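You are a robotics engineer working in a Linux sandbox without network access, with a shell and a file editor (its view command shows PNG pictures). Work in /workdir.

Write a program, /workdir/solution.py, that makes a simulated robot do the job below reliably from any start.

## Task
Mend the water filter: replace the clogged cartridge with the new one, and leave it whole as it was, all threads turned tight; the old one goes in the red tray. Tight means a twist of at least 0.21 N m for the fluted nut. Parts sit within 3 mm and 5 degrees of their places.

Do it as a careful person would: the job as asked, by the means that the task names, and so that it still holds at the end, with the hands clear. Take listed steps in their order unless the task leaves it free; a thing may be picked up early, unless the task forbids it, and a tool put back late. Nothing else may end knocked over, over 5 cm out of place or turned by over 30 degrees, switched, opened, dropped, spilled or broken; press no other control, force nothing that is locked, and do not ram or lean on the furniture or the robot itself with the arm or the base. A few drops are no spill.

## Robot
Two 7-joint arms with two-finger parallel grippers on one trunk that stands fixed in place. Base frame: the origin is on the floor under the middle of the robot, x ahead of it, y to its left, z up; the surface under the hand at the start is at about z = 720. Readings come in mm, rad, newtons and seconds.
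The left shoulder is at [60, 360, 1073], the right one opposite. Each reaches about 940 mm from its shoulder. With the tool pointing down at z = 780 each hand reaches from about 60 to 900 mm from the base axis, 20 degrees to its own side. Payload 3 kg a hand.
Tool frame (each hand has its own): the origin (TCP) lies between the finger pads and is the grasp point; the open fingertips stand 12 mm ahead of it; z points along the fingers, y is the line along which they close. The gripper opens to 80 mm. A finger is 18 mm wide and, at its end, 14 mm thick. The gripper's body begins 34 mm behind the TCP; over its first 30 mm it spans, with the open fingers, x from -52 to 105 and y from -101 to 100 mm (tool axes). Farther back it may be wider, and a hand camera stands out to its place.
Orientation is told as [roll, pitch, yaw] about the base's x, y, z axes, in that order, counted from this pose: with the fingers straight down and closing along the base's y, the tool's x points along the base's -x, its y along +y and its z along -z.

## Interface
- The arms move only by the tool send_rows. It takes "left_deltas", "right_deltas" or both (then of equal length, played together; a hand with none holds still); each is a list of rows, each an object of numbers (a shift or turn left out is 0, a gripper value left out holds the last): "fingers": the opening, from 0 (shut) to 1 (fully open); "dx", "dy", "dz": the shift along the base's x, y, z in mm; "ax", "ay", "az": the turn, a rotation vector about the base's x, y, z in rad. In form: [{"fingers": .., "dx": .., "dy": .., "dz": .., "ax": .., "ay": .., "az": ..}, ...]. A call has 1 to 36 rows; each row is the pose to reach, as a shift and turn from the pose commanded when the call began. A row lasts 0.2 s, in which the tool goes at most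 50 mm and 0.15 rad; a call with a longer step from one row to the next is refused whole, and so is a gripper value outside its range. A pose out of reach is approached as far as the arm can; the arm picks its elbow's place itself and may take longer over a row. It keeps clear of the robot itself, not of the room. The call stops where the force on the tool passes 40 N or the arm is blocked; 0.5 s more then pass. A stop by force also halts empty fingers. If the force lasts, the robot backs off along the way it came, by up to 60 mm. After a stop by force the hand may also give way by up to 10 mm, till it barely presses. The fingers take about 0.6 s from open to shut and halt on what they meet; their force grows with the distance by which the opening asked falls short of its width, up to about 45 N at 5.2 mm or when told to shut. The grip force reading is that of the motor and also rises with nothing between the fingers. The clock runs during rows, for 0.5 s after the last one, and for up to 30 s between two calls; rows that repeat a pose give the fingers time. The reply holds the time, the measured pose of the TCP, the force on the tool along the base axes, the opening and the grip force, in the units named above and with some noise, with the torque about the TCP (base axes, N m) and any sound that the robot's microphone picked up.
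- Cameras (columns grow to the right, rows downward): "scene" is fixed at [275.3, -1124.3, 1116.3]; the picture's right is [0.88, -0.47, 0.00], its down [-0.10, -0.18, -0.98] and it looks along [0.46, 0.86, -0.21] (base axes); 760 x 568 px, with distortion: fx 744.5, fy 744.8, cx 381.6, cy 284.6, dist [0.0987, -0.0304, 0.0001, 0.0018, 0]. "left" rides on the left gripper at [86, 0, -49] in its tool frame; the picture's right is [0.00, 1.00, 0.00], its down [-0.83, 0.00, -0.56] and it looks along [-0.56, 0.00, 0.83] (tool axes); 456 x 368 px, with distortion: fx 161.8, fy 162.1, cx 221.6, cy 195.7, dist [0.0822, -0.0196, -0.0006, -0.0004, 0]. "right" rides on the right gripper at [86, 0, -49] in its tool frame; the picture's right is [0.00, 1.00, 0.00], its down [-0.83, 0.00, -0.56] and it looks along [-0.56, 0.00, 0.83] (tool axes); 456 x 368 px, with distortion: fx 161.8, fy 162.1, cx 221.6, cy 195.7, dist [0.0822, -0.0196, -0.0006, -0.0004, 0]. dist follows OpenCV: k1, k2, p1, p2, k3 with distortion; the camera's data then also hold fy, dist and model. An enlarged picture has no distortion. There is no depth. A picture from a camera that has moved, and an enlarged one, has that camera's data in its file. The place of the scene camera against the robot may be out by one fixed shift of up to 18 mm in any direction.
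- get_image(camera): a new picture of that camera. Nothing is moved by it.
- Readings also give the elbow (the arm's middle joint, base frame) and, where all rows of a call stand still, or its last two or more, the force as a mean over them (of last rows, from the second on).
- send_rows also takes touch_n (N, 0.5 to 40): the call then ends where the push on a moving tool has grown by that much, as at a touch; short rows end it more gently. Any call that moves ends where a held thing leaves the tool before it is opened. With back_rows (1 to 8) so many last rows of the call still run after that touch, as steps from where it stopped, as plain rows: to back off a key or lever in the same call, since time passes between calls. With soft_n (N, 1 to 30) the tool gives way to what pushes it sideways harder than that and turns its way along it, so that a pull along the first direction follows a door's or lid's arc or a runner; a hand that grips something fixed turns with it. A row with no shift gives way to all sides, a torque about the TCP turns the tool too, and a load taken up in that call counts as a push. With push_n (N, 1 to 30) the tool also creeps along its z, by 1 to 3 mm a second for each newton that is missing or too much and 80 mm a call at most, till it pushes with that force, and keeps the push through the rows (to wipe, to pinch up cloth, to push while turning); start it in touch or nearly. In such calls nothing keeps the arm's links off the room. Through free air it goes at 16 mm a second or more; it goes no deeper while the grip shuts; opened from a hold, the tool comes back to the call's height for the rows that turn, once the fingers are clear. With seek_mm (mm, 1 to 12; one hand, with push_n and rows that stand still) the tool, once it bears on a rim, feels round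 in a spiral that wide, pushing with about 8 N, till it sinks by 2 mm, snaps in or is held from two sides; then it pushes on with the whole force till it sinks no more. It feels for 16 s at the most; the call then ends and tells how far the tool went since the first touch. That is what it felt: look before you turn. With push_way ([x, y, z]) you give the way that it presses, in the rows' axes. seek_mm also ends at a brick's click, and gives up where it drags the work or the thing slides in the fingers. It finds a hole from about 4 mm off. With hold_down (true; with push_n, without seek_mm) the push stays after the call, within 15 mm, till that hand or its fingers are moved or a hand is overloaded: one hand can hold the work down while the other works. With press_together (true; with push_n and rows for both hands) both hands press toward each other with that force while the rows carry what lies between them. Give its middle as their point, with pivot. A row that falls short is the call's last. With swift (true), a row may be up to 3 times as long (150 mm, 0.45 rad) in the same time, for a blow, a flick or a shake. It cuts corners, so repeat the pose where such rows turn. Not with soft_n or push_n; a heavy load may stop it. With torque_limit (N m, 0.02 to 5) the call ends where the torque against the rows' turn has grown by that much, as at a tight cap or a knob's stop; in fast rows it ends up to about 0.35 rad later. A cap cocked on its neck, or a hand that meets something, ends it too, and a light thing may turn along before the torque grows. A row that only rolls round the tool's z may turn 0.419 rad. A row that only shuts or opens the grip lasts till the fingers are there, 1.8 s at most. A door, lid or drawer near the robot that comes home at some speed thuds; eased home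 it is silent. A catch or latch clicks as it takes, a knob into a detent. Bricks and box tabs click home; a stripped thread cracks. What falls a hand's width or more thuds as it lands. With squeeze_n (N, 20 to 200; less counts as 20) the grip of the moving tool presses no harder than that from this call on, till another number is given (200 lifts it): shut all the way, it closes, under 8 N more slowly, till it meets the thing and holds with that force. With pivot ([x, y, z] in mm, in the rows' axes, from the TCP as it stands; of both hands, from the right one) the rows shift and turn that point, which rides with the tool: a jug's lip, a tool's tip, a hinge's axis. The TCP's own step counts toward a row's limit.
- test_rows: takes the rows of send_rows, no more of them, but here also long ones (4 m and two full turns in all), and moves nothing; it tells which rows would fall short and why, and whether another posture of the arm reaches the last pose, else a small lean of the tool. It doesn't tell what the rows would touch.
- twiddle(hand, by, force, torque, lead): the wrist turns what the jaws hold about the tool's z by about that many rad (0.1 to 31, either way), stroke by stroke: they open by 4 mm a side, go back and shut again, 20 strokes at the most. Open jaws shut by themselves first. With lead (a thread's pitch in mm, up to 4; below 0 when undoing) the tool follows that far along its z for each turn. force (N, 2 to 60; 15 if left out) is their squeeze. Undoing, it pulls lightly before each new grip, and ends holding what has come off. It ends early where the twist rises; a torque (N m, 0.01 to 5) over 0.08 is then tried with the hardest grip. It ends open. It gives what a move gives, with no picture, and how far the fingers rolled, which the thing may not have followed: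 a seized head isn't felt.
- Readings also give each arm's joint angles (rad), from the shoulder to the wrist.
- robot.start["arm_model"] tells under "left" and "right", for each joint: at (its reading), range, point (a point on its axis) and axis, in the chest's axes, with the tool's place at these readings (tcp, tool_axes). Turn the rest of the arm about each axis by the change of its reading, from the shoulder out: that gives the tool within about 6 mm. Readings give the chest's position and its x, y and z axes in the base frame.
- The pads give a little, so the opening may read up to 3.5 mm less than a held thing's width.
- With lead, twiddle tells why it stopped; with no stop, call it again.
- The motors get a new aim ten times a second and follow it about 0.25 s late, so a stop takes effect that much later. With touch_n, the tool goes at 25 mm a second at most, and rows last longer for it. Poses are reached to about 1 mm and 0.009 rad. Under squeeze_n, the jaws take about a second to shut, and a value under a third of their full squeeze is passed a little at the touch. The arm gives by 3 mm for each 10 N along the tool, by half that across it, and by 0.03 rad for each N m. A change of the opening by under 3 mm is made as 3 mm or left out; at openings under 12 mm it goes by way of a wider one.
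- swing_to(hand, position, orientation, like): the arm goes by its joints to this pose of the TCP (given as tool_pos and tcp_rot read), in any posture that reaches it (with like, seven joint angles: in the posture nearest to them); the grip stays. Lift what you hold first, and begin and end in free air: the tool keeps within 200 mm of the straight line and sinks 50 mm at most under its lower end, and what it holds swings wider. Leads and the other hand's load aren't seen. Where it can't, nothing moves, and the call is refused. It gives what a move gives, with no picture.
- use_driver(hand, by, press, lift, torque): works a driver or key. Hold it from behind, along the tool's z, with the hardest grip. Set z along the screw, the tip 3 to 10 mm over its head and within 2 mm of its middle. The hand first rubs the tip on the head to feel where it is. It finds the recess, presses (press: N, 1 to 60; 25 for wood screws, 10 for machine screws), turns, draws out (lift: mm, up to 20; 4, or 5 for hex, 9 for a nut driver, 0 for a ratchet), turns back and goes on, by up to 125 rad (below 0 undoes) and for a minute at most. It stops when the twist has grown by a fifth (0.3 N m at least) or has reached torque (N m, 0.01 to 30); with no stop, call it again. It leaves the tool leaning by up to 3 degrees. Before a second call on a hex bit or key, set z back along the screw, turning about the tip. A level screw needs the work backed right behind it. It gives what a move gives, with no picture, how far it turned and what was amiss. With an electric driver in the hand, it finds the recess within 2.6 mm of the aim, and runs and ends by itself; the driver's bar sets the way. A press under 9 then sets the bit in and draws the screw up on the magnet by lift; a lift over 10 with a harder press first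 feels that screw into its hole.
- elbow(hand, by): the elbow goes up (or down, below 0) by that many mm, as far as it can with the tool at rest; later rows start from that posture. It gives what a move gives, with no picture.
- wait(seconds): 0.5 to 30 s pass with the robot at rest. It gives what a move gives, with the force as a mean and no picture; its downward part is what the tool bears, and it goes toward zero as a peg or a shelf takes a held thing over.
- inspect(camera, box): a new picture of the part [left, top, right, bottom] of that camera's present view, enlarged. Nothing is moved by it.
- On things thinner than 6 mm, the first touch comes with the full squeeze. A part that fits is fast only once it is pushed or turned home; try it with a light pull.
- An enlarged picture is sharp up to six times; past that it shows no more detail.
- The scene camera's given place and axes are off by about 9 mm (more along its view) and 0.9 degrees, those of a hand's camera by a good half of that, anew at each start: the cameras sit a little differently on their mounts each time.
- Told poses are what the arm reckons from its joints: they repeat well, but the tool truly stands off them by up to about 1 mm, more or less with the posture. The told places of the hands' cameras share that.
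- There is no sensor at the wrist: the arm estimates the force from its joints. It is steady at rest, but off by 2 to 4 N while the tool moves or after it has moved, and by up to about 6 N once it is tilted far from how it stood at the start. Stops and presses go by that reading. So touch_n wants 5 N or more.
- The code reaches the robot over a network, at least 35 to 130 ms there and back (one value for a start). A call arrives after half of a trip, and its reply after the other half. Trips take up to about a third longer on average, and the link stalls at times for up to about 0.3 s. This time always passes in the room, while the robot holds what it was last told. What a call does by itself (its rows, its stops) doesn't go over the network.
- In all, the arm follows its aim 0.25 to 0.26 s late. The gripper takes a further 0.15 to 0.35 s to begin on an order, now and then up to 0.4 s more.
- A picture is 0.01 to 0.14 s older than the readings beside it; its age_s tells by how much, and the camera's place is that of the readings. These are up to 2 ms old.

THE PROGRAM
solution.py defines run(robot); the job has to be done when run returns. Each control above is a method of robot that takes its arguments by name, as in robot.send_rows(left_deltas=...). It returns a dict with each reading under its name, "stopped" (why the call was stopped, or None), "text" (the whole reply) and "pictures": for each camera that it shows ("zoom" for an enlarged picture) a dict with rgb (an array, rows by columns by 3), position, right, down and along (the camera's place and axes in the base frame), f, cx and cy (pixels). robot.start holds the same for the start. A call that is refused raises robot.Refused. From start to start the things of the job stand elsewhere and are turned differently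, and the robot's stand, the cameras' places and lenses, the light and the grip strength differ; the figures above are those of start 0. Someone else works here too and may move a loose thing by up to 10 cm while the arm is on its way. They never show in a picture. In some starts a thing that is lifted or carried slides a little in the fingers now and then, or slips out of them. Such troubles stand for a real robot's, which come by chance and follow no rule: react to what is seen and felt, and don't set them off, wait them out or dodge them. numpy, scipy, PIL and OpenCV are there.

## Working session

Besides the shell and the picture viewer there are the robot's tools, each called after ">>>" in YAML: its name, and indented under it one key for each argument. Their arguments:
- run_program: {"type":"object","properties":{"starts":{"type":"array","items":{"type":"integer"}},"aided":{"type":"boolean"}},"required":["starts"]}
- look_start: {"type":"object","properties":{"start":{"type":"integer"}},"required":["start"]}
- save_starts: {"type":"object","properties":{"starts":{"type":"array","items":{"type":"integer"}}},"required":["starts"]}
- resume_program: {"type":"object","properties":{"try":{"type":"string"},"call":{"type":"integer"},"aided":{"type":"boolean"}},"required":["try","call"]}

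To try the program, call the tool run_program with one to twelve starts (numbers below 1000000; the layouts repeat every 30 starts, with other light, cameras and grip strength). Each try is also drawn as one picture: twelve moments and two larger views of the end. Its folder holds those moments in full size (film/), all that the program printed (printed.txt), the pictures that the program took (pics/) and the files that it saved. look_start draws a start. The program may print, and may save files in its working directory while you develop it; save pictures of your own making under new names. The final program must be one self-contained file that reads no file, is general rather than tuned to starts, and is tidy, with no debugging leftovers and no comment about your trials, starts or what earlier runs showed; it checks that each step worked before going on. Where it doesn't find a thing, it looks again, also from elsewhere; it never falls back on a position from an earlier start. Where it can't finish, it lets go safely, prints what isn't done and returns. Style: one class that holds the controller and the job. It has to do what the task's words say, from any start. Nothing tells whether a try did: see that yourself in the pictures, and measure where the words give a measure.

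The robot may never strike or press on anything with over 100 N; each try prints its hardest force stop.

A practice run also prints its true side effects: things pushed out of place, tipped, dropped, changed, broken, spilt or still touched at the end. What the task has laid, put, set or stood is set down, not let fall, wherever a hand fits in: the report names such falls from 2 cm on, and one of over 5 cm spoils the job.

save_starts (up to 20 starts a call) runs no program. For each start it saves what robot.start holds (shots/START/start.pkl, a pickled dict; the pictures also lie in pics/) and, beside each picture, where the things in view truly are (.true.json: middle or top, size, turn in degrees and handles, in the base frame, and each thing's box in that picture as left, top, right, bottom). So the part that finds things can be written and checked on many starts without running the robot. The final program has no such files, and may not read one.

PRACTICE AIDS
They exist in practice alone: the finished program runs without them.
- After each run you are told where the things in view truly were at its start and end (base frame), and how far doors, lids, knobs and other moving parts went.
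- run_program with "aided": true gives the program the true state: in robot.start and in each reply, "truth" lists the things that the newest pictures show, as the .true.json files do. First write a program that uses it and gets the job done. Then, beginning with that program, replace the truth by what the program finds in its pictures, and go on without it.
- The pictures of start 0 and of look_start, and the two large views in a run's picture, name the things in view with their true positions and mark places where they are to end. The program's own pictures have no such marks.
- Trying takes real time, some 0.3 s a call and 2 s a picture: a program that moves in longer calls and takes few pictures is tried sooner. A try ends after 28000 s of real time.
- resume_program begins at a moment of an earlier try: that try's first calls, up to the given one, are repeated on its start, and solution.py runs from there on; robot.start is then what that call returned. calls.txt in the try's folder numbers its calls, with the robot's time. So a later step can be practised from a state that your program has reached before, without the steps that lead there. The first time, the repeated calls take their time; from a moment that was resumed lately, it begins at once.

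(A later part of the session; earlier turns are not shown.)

>>> run_program:
  starts: [60,61,62,63,64,65,32,35,23,53,45,55]
  aided: true

```text
start 60: the program ran to its end; ended at 870 s after 318 calls; force stops 0; side effects: none; picture: runs/019_start60/film.png
truly, at the start (base frame, mm): water filter base middle [756.0, 48.0, 802.0], turned -88.0 degrees; new cartridge middle [869.0, 198.0, 762.0], turned 126.0 degrees; sealing cap middle [742.0, 68.0, 840.0], turned -88.0 degrees; clear filter housing middle [742.0, 68.0, 810.0], turned -88.0 degrees; fluted nut middle [742.0, 68.0, 880.0], turned -88.0 degrees; clogged cartridge middle [742.0, 68.0, 790.0], turned -88.0 degrees; scrap top [787.0, -285.0, 724.0], turned -63.0 degrees; red tray middle [787.0, -285.0, 735.0], turned -63.0 degrees
truly, at the end (base frame, mm): water filter base middle [756.0, 48.0, 802.0], turned -88.0 degrees; new cartridge middle [742.0, 68.0, 790.0], turned 114.0 degrees; sealing cap middle [742.0, 67.0, 840.0], turned -90.0 degrees; clear filter housing middle [743.0, 68.0, 810.0], turned -85.0 degrees; fluted nut middle [742.0, 68.0, 880.0], turned -113.0 degrees; clogged cartridge middle [785.0, -281.0, 766.0], turned -107.0 degrees; scrap top [787.0, -285.0, 724.0], turned -63.0 degrees
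moved seat_after
#54 take: the fluted nut is not in the fingers
moved tray
#149 set_down: the tray is not where it was

start 61: the program ran to its end; ended at 959 s after 354 calls; force stops 0; side effects: none; picture: runs/019_start61/film.png
truly, at the start (base frame, mm): water filter base middle [737.0, 3.0, 802.0], turned -61.0 degrees; new cartridge middle [909.0, 130.0, 762.0], turned -104.0 degrees; sealing cap middle [715.0, 14.0, 840.0], turned -61.0 degrees; clear filter housing middle [715.0, 14.0, 810.0], turned -61.0 degrees; fluted nut middle [715.0, 14.0, 880.0], turned -61.0 degrees; clogged cartridge middle [715.0, 14.0, 790.0], turned -61.0 degrees; scrap top [838.0, -334.0, 724.0], turned -63.0 degrees
truly, at the end (base frame, mm): water filter base middle [737.0, 3.0, 802.0], turned -61.0 degrees; new cartridge middle [715.0, 14.0, 790.0], turned -116.0 degrees; sealing cap middle [716.0, 14.0, 840.0], turned -49.0 degrees; clear filter housing middle [716.0, 14.0, 810.0], turned -65.0 degrees; fluted nut middle [715.0, 14.0, 880.0], turned 80.0 degrees; clogged cartridge middle [836.0, -337.0, 766.0], turned -92.0 degrees; scrap top [838.0, -334.0, 724.0], turned -63.0 degrees
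moved seat_after
#78 take: the housing is not in the fingers
moved base_before
#189 thread_on: the new cartridge is not on its seat

start 62: the program ran to its end; ended at 895 s after 318 calls; force stops 0; side effects: none; picture: runs/019_start62/film.png
truly, at the start (base frame, mm): water filter base middle [690.0, 226.0, 802.0], turned -147.0 degrees; new cartridge middle [885.0, 171.0, 762.0], turned -115.0 degrees; sealing cap middle [700.0, 248.0, 840.0], turned -147.0 degrees; clear filter housing middle [700.0, 248.0, 810.0], turned -147.0 degrees; fluted nut middle [700.0, 248.0, 880.0], turned -147.0 degrees; clogged cartridge middle [700.0, 248.0, 790.0], turned -147.0 degrees; scrap top [833.0, -208.0, 724.0], turned -117.0 degrees; red tray middle [833.0, -208.0, 735.0], turned -117.0 degrees
truly, at the end (base frame, mm): water filter base middle [690.0, 226.0, 802.0], turned -147.0 degrees; new cartridge middle [700.0, 248.0, 790.0], turned -112.0 degrees; sealing cap middle [700.0, 247.0, 840.0], turned -148.0 degrees; clear filter housing middle [699.0, 247.0, 810.0], turned -147.0 degrees; fluted nut middle [700.0, 248.0, 880.0], turned -177.0 degrees; clogged cartridge middle [806.0, -233.0, 766.0], turned 179.0 degrees; scrap top [833.0, -208.0, 724.0], turned -117.0 degrees
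moved seat_after
#117 take: the hand met something over the clogged cartridge
moved tray

start 63: the program ran to its end; ended at 1130 s after 410 calls; force stops 0; side effects: none; picture: runs/019_start63/film.png
truly, at the start (base frame, mm): water filter base middle [776.0, -49.0, 802.0], turned -55.0 degrees; new cartridge middle [762.0, 216.0, 762.0], turned 99.0 degrees; sealing cap middle [754.0, -40.0, 840.0], turned -55.0 degrees; clear filter housing middle [754.0, -40.0, 810.0], turned -55.0 degrees; fluted nut middle [754.0, -40.0, 880.0], turned -55.0 degrees; clogged cartridge middle [754.0, -40.0, 790.0], turned -55.0 degrees; scrap top [707.0, -292.0, 724.0], turned -61.0 degrees; red tray middle [707.0, -292.0, 735.0], turned -61.0 degrees
truly, at the end (base frame, mm): water filter base middle [776.0, -49.0, 802.0], turned -55.0 degrees; new cartridge middle [755.0, -40.0, 790.0], turned 83.0 degrees; sealing cap middle [754.0, -40.0, 840.0], turned -43.0 degrees; clear filter housing middle [754.0, -40.0, 810.0], turned -54.0 degrees; fluted nut middle [754.0, -40.0, 880.0], turned 151.0 degrees; clogged cartridge middle [694.0, -264.0, 766.0], turned -67.0 degrees; scrap top [707.0, -292.0, 724.0], turned -61.0 degrees; red tray middle [707.0, -292.0, 735.0], turned -61.0 degrees
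#60 set_down: LEFT TOOL
#138 set_down: LEFT TOOL
moved tray
#209 set_down: the tray is not where it was
moved base_after
#266 thread_on: the filter is not as it was left

start 64: the program ran to its end; ended at 1024 s after 352 calls; force stops 0; side effects: none; picture: runs/019_start64/film.png
truly, at the start (base frame, mm): water filter base middle [774.0, 23.0, 802.0], turned -99.0 degrees; new cartridge middle [780.0, 348.0, 762.0], turned 137.0 degrees; sealing cap middle [764.0, 45.0, 840.0], turned -99.0 degrees; clear filter housing middle [764.0, 45.0, 810.0], turned -99.0 degrees; fluted nut middle [764.0, 45.0, 880.0], turned -99.0 degrees; clogged cartridge middle [764.0, 45.0, 790.0], turned -99.0 degrees; scrap top [686.0, -281.0, 724.0], turned -62.0 degrees; red tray middle [686.0, -281.0, 735.0], turned -62.0 degrees
truly, at the end (base frame, mm): water filter base middle [774.0, 23.0, 802.0], turned -99.0 degrees; new cartridge middle [764.0, 45.0, 790.0], turned 114.0 degrees; sealing cap middle [764.0, 45.0, 840.0], turned -88.0 degrees; clear filter housing middle [763.0, 46.0, 810.0], turned -91.0 degrees; fluted nut middle [764.0, 45.0, 880.0], turned -144.0 degrees; clogged cartridge middle [690.0, -283.0, 766.0], turned -113.0 degrees; scrap top [686.0, -281.0, 724.0], turned -62.0 degrees; red tray middle [686.0, -281.0, 735.0], turned -62.0 degrees
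moved base_after
#213 thread_on: the filter is not as it was left
moved seat_after
#274 tighten: the filter is not as it was left

start 65: the program ran to its end; ended at 926 s after 360 calls; force stops 0; side effects: none; picture: runs/019_start65/film.png
truly, at the start (base frame, mm): water filter base middle [741.0, 154.0, 802.0], turned -106.0 degrees; new cartridge middle [927.0, 265.0, 762.0], turned 29.0 degrees; sealing cap middle [734.0, 177.0, 840.0], turned -106.0 degrees; clear filter housing middle [734.0, 177.0, 810.0], turned -106.0 degrees; fluted nut middle [734.0, 177.0, 880.0], turned -106.0 degrees; clogged cartridge middle [734.0, 177.0, 790.0], turned -106.0 degrees; scrap top [790.0, -169.0, 724.0], turned -77.0 degrees
truly, at the end (base frame, mm): water filter base middle [741.0, 154.0, 802.0], turned -106.0 degrees; new cartridge middle [735.0, 177.0, 790.0], turned 20.0 degrees; sealing cap middle [734.0, 177.0, 840.0], turned -105.0 degrees; clear filter housing middle [735.0, 177.0, 810.0], turned -107.0 degrees; fluted nut middle [734.0, 177.0, 880.0], turned -123.0 degrees; clogged cartridge middle [778.0, -174.0, 766.0], turned -127.0 degrees; scrap top [790.0, -169.0, 724.0], turned -77.0 degrees
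moved seat_after
#98 take: the hand met something over the sealing cap
moved base_after
#255 thread_on: the housing is not on its seat

start 32: the program ran to its end; ended at 828 s after 379 calls; force stops 0; side effects: none; picture: runs/019_start32/film.png
truly, at the start (base frame, mm): water filter base middle [690.0, 226.0, 802.0], turned -147.0 degrees; new cartridge middle [885.0, 171.0, 762.0], turned -115.0 degrees; sealing cap middle [700.0, 248.0, 840.0], turned -147.0 degrees; clear filter housing middle [700.0, 248.0, 810.0], turned -147.0 degrees; fluted nut middle [700.0, 248.0, 880.0], turned -147.0 degrees; clogged cartridge middle [700.0, 248.0, 790.0], turned -147.0 degrees; scrap top [833.0, -208.0, 724.0], turned -117.0 degrees; red tray middle [833.0, -208.0, 735.0], turned -117.0 degrees
truly, at the end (base frame, mm): water filter base middle [690.0, 226.0, 802.0], turned -147.0 degrees; new cartridge middle [856.0, 206.0, 740.0], turned -30.0 degrees; sealing cap middle [570.0, 185.0, 727.0], turned -157.0 degrees; clear filter housing middle [704.0, 409.0, 782.0], turned -133.0 degrees; fluted nut middle [569.0, 304.0, 728.0], turned -164.0 degrees; clogged cartridge middle [833.0, -207.0, 766.0], turned 168.0 degrees; scrap top [833.0, -208.0, 724.0], turned -117.0 degrees
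#156 sight_part: the new cartridge is not where it was
forced ('new', 'on')
#203 set_down: LEFT TOOL
#242 bring: no hand can move the new cartridge
#268 bring: no hand can move the new cartridge
Stopped: no hand can move the new cartridge. Not done: new cartridge to the rod, sealing cap to the rod, housing to the rod, fluted nut to the rod.

start 35: the program ran to its end; ended at 967 s after 361 calls; force stops 0; side effects: none; picture: runs/019_start35/film.png
truly, at the start (base frame, mm): water filter base middle [741.0, 154.0, 802.0], turned -106.0 degrees; new cartridge middle [927.0, 265.0, 762.0], turned 29.0 degrees; sealing cap middle [734.0, 177.0, 840.0], turned -106.0 degrees; clear filter housing middle [734.0, 177.0, 810.0], turned -106.0 degrees; fluted nut middle [734.0, 177.0, 880.0], turned -106.0 degrees; clogged cartridge middle [734.0, 177.0, 790.0], turned -106.0 degrees; scrap top [790.0, -169.0, 724.0], turned -77.0 degrees; red tray middle [790.0, -169.0, 735.0], turned -77.0 degrees
truly, at the end (base frame, mm): water filter base middle [741.0, 154.0, 802.0], turned -106.0 degrees; new cartridge middle [734.0, 177.0, 790.0], turned -18.0 degrees; sealing cap middle [734.0, 176.0, 840.0], turned -106.0 degrees; clear filter housing middle [735.0, 177.0, 810.0], turned -106.0 degrees; fluted nut middle [734.0, 177.0, 880.0], turned -121.0 degrees; clogged cartridge middle [776.0, -173.0, 766.0], turned -128.0 degrees; scrap top [790.0, -169.0, 724.0], turned -77.0 degrees
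forced ('new', 'on')
#142 set_down: LEFT TOOL

start 23: the program ran to its end; ended at 1060 s after 388 calls; force stops 0; side effects: none; picture: runs/019_start23/film.png
truly, at the start (base frame, mm): water filter base middle [724.0, 46.0, 802.0], turned -104.0 degrees; new cartridge middle [739.0, 216.0, 762.0], turned -109.0 degrees; sealing cap middle [716.0, 69.0, 840.0], turned -104.0 degrees; clear filter housing middle [716.0, 69.0, 810.0], turned -104.0 degrees; fluted nut middle [716.0, 69.0, 880.0], turned -104.0 degrees; clogged cartridge middle [716.0, 69.0, 790.0], turned -104.0 degrees; scrap top [839.0, -292.0, 724.0], turned -94.0 degrees; red tray middle [839.0, -292.0, 735.0], turned -94.0 degrees
truly, at the end (base frame, mm): water filter base middle [724.0, 46.0, 802.0], turned -104.0 degrees; new cartridge middle [716.0, 69.0, 790.0], turned -120.0 degrees; sealing cap middle [716.0, 69.0, 840.0], turned -91.0 degrees; clear filter housing middle [716.0, 69.0, 810.0], turned -92.0 degrees; fluted nut middle [716.0, 69.0, 880.0], turned -144.0 degrees; clogged cartridge middle [837.0, -293.0, 766.0], turned -102.0 degrees; scrap top [839.0, -292.0, 724.0], turned -94.0 degrees
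forced ('housing', 'off')
#82 set_down: LEFT TOOL
#138 set_down: LEFT TOOL

start 53: the program ran to its end; ended at 1466 s after 546 calls; force stops 0; side effects: none; picture: runs/019_start53/film.png
truly, at the start (base frame, mm): water filter base middle [724.0, 46.0, 802.0], turned -104.0 degrees; new cartridge middle [739.0, 216.0, 762.0], turned -109.0 degrees; sealing cap middle [716.0, 69.0, 840.0], turned -104.0 degrees; clear filter housing middle [716.0, 69.0, 810.0], turned -104.0 degrees; fluted nut middle [716.0, 69.0, 880.0], turned -104.0 degrees; clogged cartridge middle [716.0, 69.0, 790.0], turned -104.0 degrees; scrap top [839.0, -292.0, 724.0], turned -94.0 degrees
truly, at the end (base frame, mm): water filter base middle [723.0, 47.0, 802.0], turned -105.0 degrees; new cartridge middle [715.0, 70.0, 790.0], turned -122.0 degrees; sealing cap middle [716.0, 70.0, 840.0], turned -99.0 degrees; clear filter housing middle [715.0, 70.0, 810.0], turned -92.0 degrees; fluted nut middle [716.0, 70.0, 880.0], turned -172.0 degrees; clogged cartridge middle [837.0, -293.0, 766.0], turned -131.0 degrees; scrap top [839.0, -292.0, 724.0], turned -94.0 degrees
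forced ('nut', 'off')
#63 set_down: LEFT TOOL
#101 set_down: LEFT TOOL
#203 set_down: LEFT TOOL
#243 sight_part: the clogged cartridge is not where it was
#410 thread_on: the housing does not go over the rod

start 45: the program ran to its end; ended at 885 s after 313 calls; force stops 0; side effects: none; picture: runs/019_start45/film.png
truly, at the start (base frame, mm): water filter base middle [759.0, -41.0, 802.0], turned -46.0 degrees; new cartridge middle [820.0, 168.0, 762.0], turned -21.0 degrees; sealing cap middle [736.0, -35.0, 840.0], turned -46.0 degrees; clear filter housing middle [736.0, -35.0, 810.0], turned -46.0 degrees; fluted nut middle [736.0, -35.0, 880.0], turned -46.0 degrees; clogged cartridge middle [736.0, -35.0, 790.0], turned -46.0 degrees; scrap top [736.0, -313.0, 724.0], turned -74.0 degrees; red tray middle [736.0, -313.0, 735.0], turned -74.0 degrees
truly, at the end (base frame, mm): water filter base middle [759.0, -41.0, 802.0], turned -46.0 degrees; new cartridge middle [735.0, -34.0, 790.0], turned -40.0 degrees; sealing cap middle [736.0, -35.0, 840.0], turned -53.0 degrees; clear filter housing middle [735.0, -35.0, 810.0], turned -42.0 degrees; fluted nut middle [736.0, -35.0, 880.0], turned 123.0 degrees; clogged cartridge middle [732.0, -351.0, 766.0], turned -69.0 degrees; scrap top [736.0, -313.0, 724.0], turned -74.0 degrees; red tray middle [736.0, -313.0, 735.0], turned -74.0 degrees
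forced ('housing', 'on')
#199 take: LEFT TOOL

start 55: the program ran to its end; ended at 694 s after 290 calls; force stops 0; side effects: wf housing was dropped, not set down; picture: runs/019_start55/film.png
truly, at the start (base frame, mm): water filter base middle [751.0, -14.0, 802.0], turned -137.0 degrees; new cartridge middle [683.0, 230.0, 762.0], turned 148.0 degrees; sealing cap middle [757.0, 9.0, 840.0], turned -137.0 degrees; clear filter housing middle [757.0, 9.0, 810.0], turned -137.0 degrees; fluted nut middle [757.0, 9.0, 880.0], turned -137.0 degrees; clogged cartridge middle [757.0, 9.0, 790.0], turned -137.0 degrees; scrap top [695.0, -276.0, 724.0], turned -78.0 degrees; red tray middle [695.0, -276.0, 735.0], turned -78.0 degrees
truly, at the end (base frame, mm): water filter base middle [751.0, -14.0, 802.0], turned -137.0 degrees; new cartridge middle [683.0, 230.0, 762.0], turned 148.0 degrees; sealing cap middle [757.0, 9.0, 840.0], turned -137.0 degrees; clear filter housing middle [527.0, 280.0, 749.0], turned 119.0 degrees; fluted nut middle [615.0, 4.0, 728.0], turned -145.0 degrees; clogged cartridge middle [757.0, 9.0, 790.0], turned -137.0 degrees; scrap top [695.0, -276.0, 724.0], turned -78.0 degrees; red tray middle [695.0, -276.0, 735.0], turned -78.0 degrees
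forced ('housing', 'off')
#80 take: LEFT TOOL
forced ('housing', 'off')
#111 set_down: LEFT TOOL
forced ('housing', 'off')
#192 sight_part: the right hand fell short of its goal
#216 sight_part: the right hand fell short of its goal
Stopped: the right hand fell short of its goal. Not done: clogged cartridge to the tray, new cartridge to the rod, sealing cap to the rod, housing to the rod, fluted nut to the rod.
```

```bash
cd /workdir; grep -n "FORCED" runs/019_start55/log.txt | cut -c1-150; awk '/#14[0-9]\]/{f=1} f' runs/019_start55/log.txt | grep -v "stops so far" | cut -c1-210 | head -60
```

```text
41:[318s #80]    FORCED DROP ('housing', 'off') (1, 0.7860057218678864) [756.0, 10.5, 1021.8] 0.0
61:[363s #111]    FORCED DROP ('housing', 'off') (3, 0.26769967010040596) [752.2, 150.8, 1020.6] 0.0
108:[460s #157]    FORCED DROP ('housing', 'off') (5, 0.7273521291329755) [638.4, 340.7, 952.5] 0.0
[406s #141]    fit p141 housing foot [757.8 61.0 774.2] d [22.0 -2.93 -1.79] lean 104.9 score 0.59
[406s #141]    fit p141 housing foot [757.8 61.0 774.2] d [-15.2 -2.93 -1.79] lean 104.9 score 0.59
[406s #141]    fit p141 housing foot [759.2 60.7 769.7] d [1.39 -0.38 -4.5] lean 103.5 score 0.51
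[406s #141]    fit p141 housing foot [759.2 60.7 769.6] d [1.39 -0.38 -4.6] lean 103.4 score 0.51
[406s #141]    fit p141 housing foot [651.3 262.7 725.7] d [4.1 -1.12 -0.68] lean 23.0 score 0.36
[406s #141]    fit p141 housing foot [767.9 60.1 747.5] d [1.37 -1.90 2.42] lean 94.2 score 0.30
[406s #141]    fit p141 housing foot [764.6 63.7 775.8] d [3.09 -2.31 14.9] lean 102.3 score 0.32
[406s #142]    fit p142 housing foot [758.5 60.6 771.3] d [22.7 -3.40 -4.6] lean 104.5 score 0.53
[406s #142]    fit p142 housing foot [757.8 61.0 774.2] d [-15.3 -2.96 -1.74] lean 105.0 score 0.58
[406s #142]    fit p142 housing foot [759.2 60.6 769.6] d [1.34 -0.41 -4.6] lean 103.5 score 0.50
[406s #142]    fit p142 housing foot [759.2 60.6 769.5] d [0.66 0.01 -1.81] lean 103.5 score 0.51
[406s #142]    fit p142 housing foot [649.7 261.2 725.6] d [2.85 -1.56 -0.50] lean 22.9 score 0.37
[406s #142]    fit p142 housing foot [764.5 59.5 759.1] d [-1.80 -2.66 13.5] lean 102.2 score 0.43
[406s #142]    fit p142 housing foot [765.6 58.9 756.3] d [0.69 -0.22 20.2] lean 102.0 score 0.40
[406s #142] identify (housing,[707.8 182.5 831.0])
[423s #145]    fit p145 housing foot [757.9 60.9 774.4] d [-14.5 -2.16 -1.58] lean 104.8 score 0.71
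[423s #145]    fit p145 housing foot [759.1 59.9 772.0] d [24.0 -3.12 -3.96] lean 105.6 score 0.65
[423s #145]    fit p145 housing foot [757.8 60.6 774.6] d [-0.07 -0.25 0.22] lean 105.5 score 0.74
[423s #145]    fit p145 housing foot [759.9 60.2 770.6] d [0.78 0.26 -1.37] lean 104.3 score 0.61
[423s #145]    fit p145 housing foot [740.6 65.5 791.7] d [1.61 -0.37 -2.17] lean 105.2 score 0.34
[423s #145]    fit p145 housing foot [703.0 249.8 724.2] d [0.57 -1.71 -0.83] lean 21.1 score 0.44
[423s #145]    fit p145 housing foot [772.2 62.2 770.4] d [3.52 -3.69 18.6] lean 102.9 score 0.31
[423s #145] plan (housing,table) -> {name=housing grip={hand=left start=[0.00 -1.25] axis=[0.96 -0.00 -0.27] hold=(24,58) margin=0.19 strain=22.95} site=table spot=[660.0 395.0 720.0] angles=[0.00 -3.14] merit=
[423s #145] take (housing,{hand=left start=[0.00 -1.25] axis=[0.96 -0.00 -0.27] hold=(24,58) margin=0.19 strain=22.95})
[423s #145] sight_part (left,housing,[0.00 -1.25])
[438s #148]    fit p148 housing foot [758.0 61.5 774.4] d [0.16 0.87 -0.18] lean 104.9 score 0.84
[446s #152] feel_down (left,[757.8 84.6 771.5],0) -> 0.39 
[453s #155] set_down ({name=housing grip={hand=left start=[0.00 -1.25] axis=[0.96 -0.00 -0.27] hold=(24,58) margin=0.19 strain=22.95} site=table spot=[660.0 395.0 720.0] angles=[0.00 -3.14] merit=345.15 margin=
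[457s #156]    text ['heard: thud']
[460s #157]    FORCED DROP ('housing', 'off') (5, 0.7273521291329755) [638.4, 340.7, 952.5] 0.0
[460s #157] !! set_down a move of the left hand failed (the held thing left the tool)
[460s #157] get_clear ()
[463s #159] take_stock ()
[463s #159] find_base ()
[469s #162]    truth clear filter housing [527.0, 280.0, 749.0] 90 119.0
[481s #169] search_rod (housing)
[482s #171]    fit p171 stack foot [756.9 15.9 743.0] d [0.37 6.1 -71.0] lean 0.0 score 0.15
[482s #171]    fit p171 stack foot [751.4 16.1 741.5] d [-5.6 0.21 -1.48] lean 2.1 score 0.20
[486s #172]    posture left [0.073, 0.754, 0.602, 1.21, -0.414, 1.295, -1.112] [721.0, 27.5, 1019.5] [321.9, 293.9, 1257.0]
[486s #173]    fit p173 stack foot [755.3 19.8 746.9] d [-1.27 9.9 -67.1] lean 0.0 score 0.24
[486s #173]    fit p173 stack foot [752.7 22.5 744.6] d [-2.64 2.70 -2.24] lean 1.6 score 0.31
[486s #173] sight_part (left,new,[0.00 0.00])
[491s #176]    fit p176 new foot [682.6 230.7 719.9] d [-0.43 0.00 -0.15] lean 0.0 score 0.91
[491s #176] sight_part (left,nut,[0.00 0.00])
[494s #179]    fit p179 nut foot [615.9 3.96 718.2] d [0.15 -0.21 0.03] lean 0.0 score 0.79
[494s #179] bring (housing,table)
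[494s #179] search_table (housing)
[502s #184] identify (housing,[569.2 305.9 745.0])
[506s #188]    fit p188 housing foot [473.1 250.1 746.0] d [7.3 -28.7 -2.96] lean 88.9 score 0.60
[506s #188]    fit p188 housing foot [473.1 250.0 746.1] d [-21.4 20.9 -2.93] lean 88.9 score 0.60
[506s #188]    fit p188 housing foot [473.1 250.2 746.0] d [8.4 -15.4 -3.05] lean 88.9 score 0.60
[506s #188]    fit p188 housing foot [473.2 250.0 746.0] d [-10.8 13.8 -2.99] lean 88.9 score 0.60
[506s #188]    fit p188 housing foot [473.1 250.1 746.0] d [-0.07 0.13 -0.06] lean 88.9 score 0.60
[506s #188]    fit p188 housing foot [473.1 250.1 746.0] d [0.02 -0.04 0.00] lean 88.9 score 0.60
[506s #188]    fit p188 housing foot [470.1 264.4 776.5] d [0.14 0.54 1.00] lean 106.1 score 0.30
[506s #188]    fit p188 housing foot [471.2 251.5 751.6] d [-3.01 -3.09 -26.1] lean 92.7 score 0.35
[506s #188]    fit p188 housing foot [474.1 276.7 786.0] d [-0.88 0.68 -1.53] lean 119.2 score 0.23
[506s #188] plan (housing,table) -> {name=housing grip={hand=right start=[0.00 -0.42] axis=[1.00 0.00 0.02] hold=(48,58) margin=30.00 strain=10.87} site=table spot=[645.0 -505.0 720.0] angles=[0.00 0.00] merit=
[506s #188] take (housing,{hand=right start=[0.00 -0.42] axis=[1.00 0.00 0.02] hold=(48,58) margin=30.00 strain=10.87})
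[506s #188] sight_part (right,housing,[0.00 -0.42])
```

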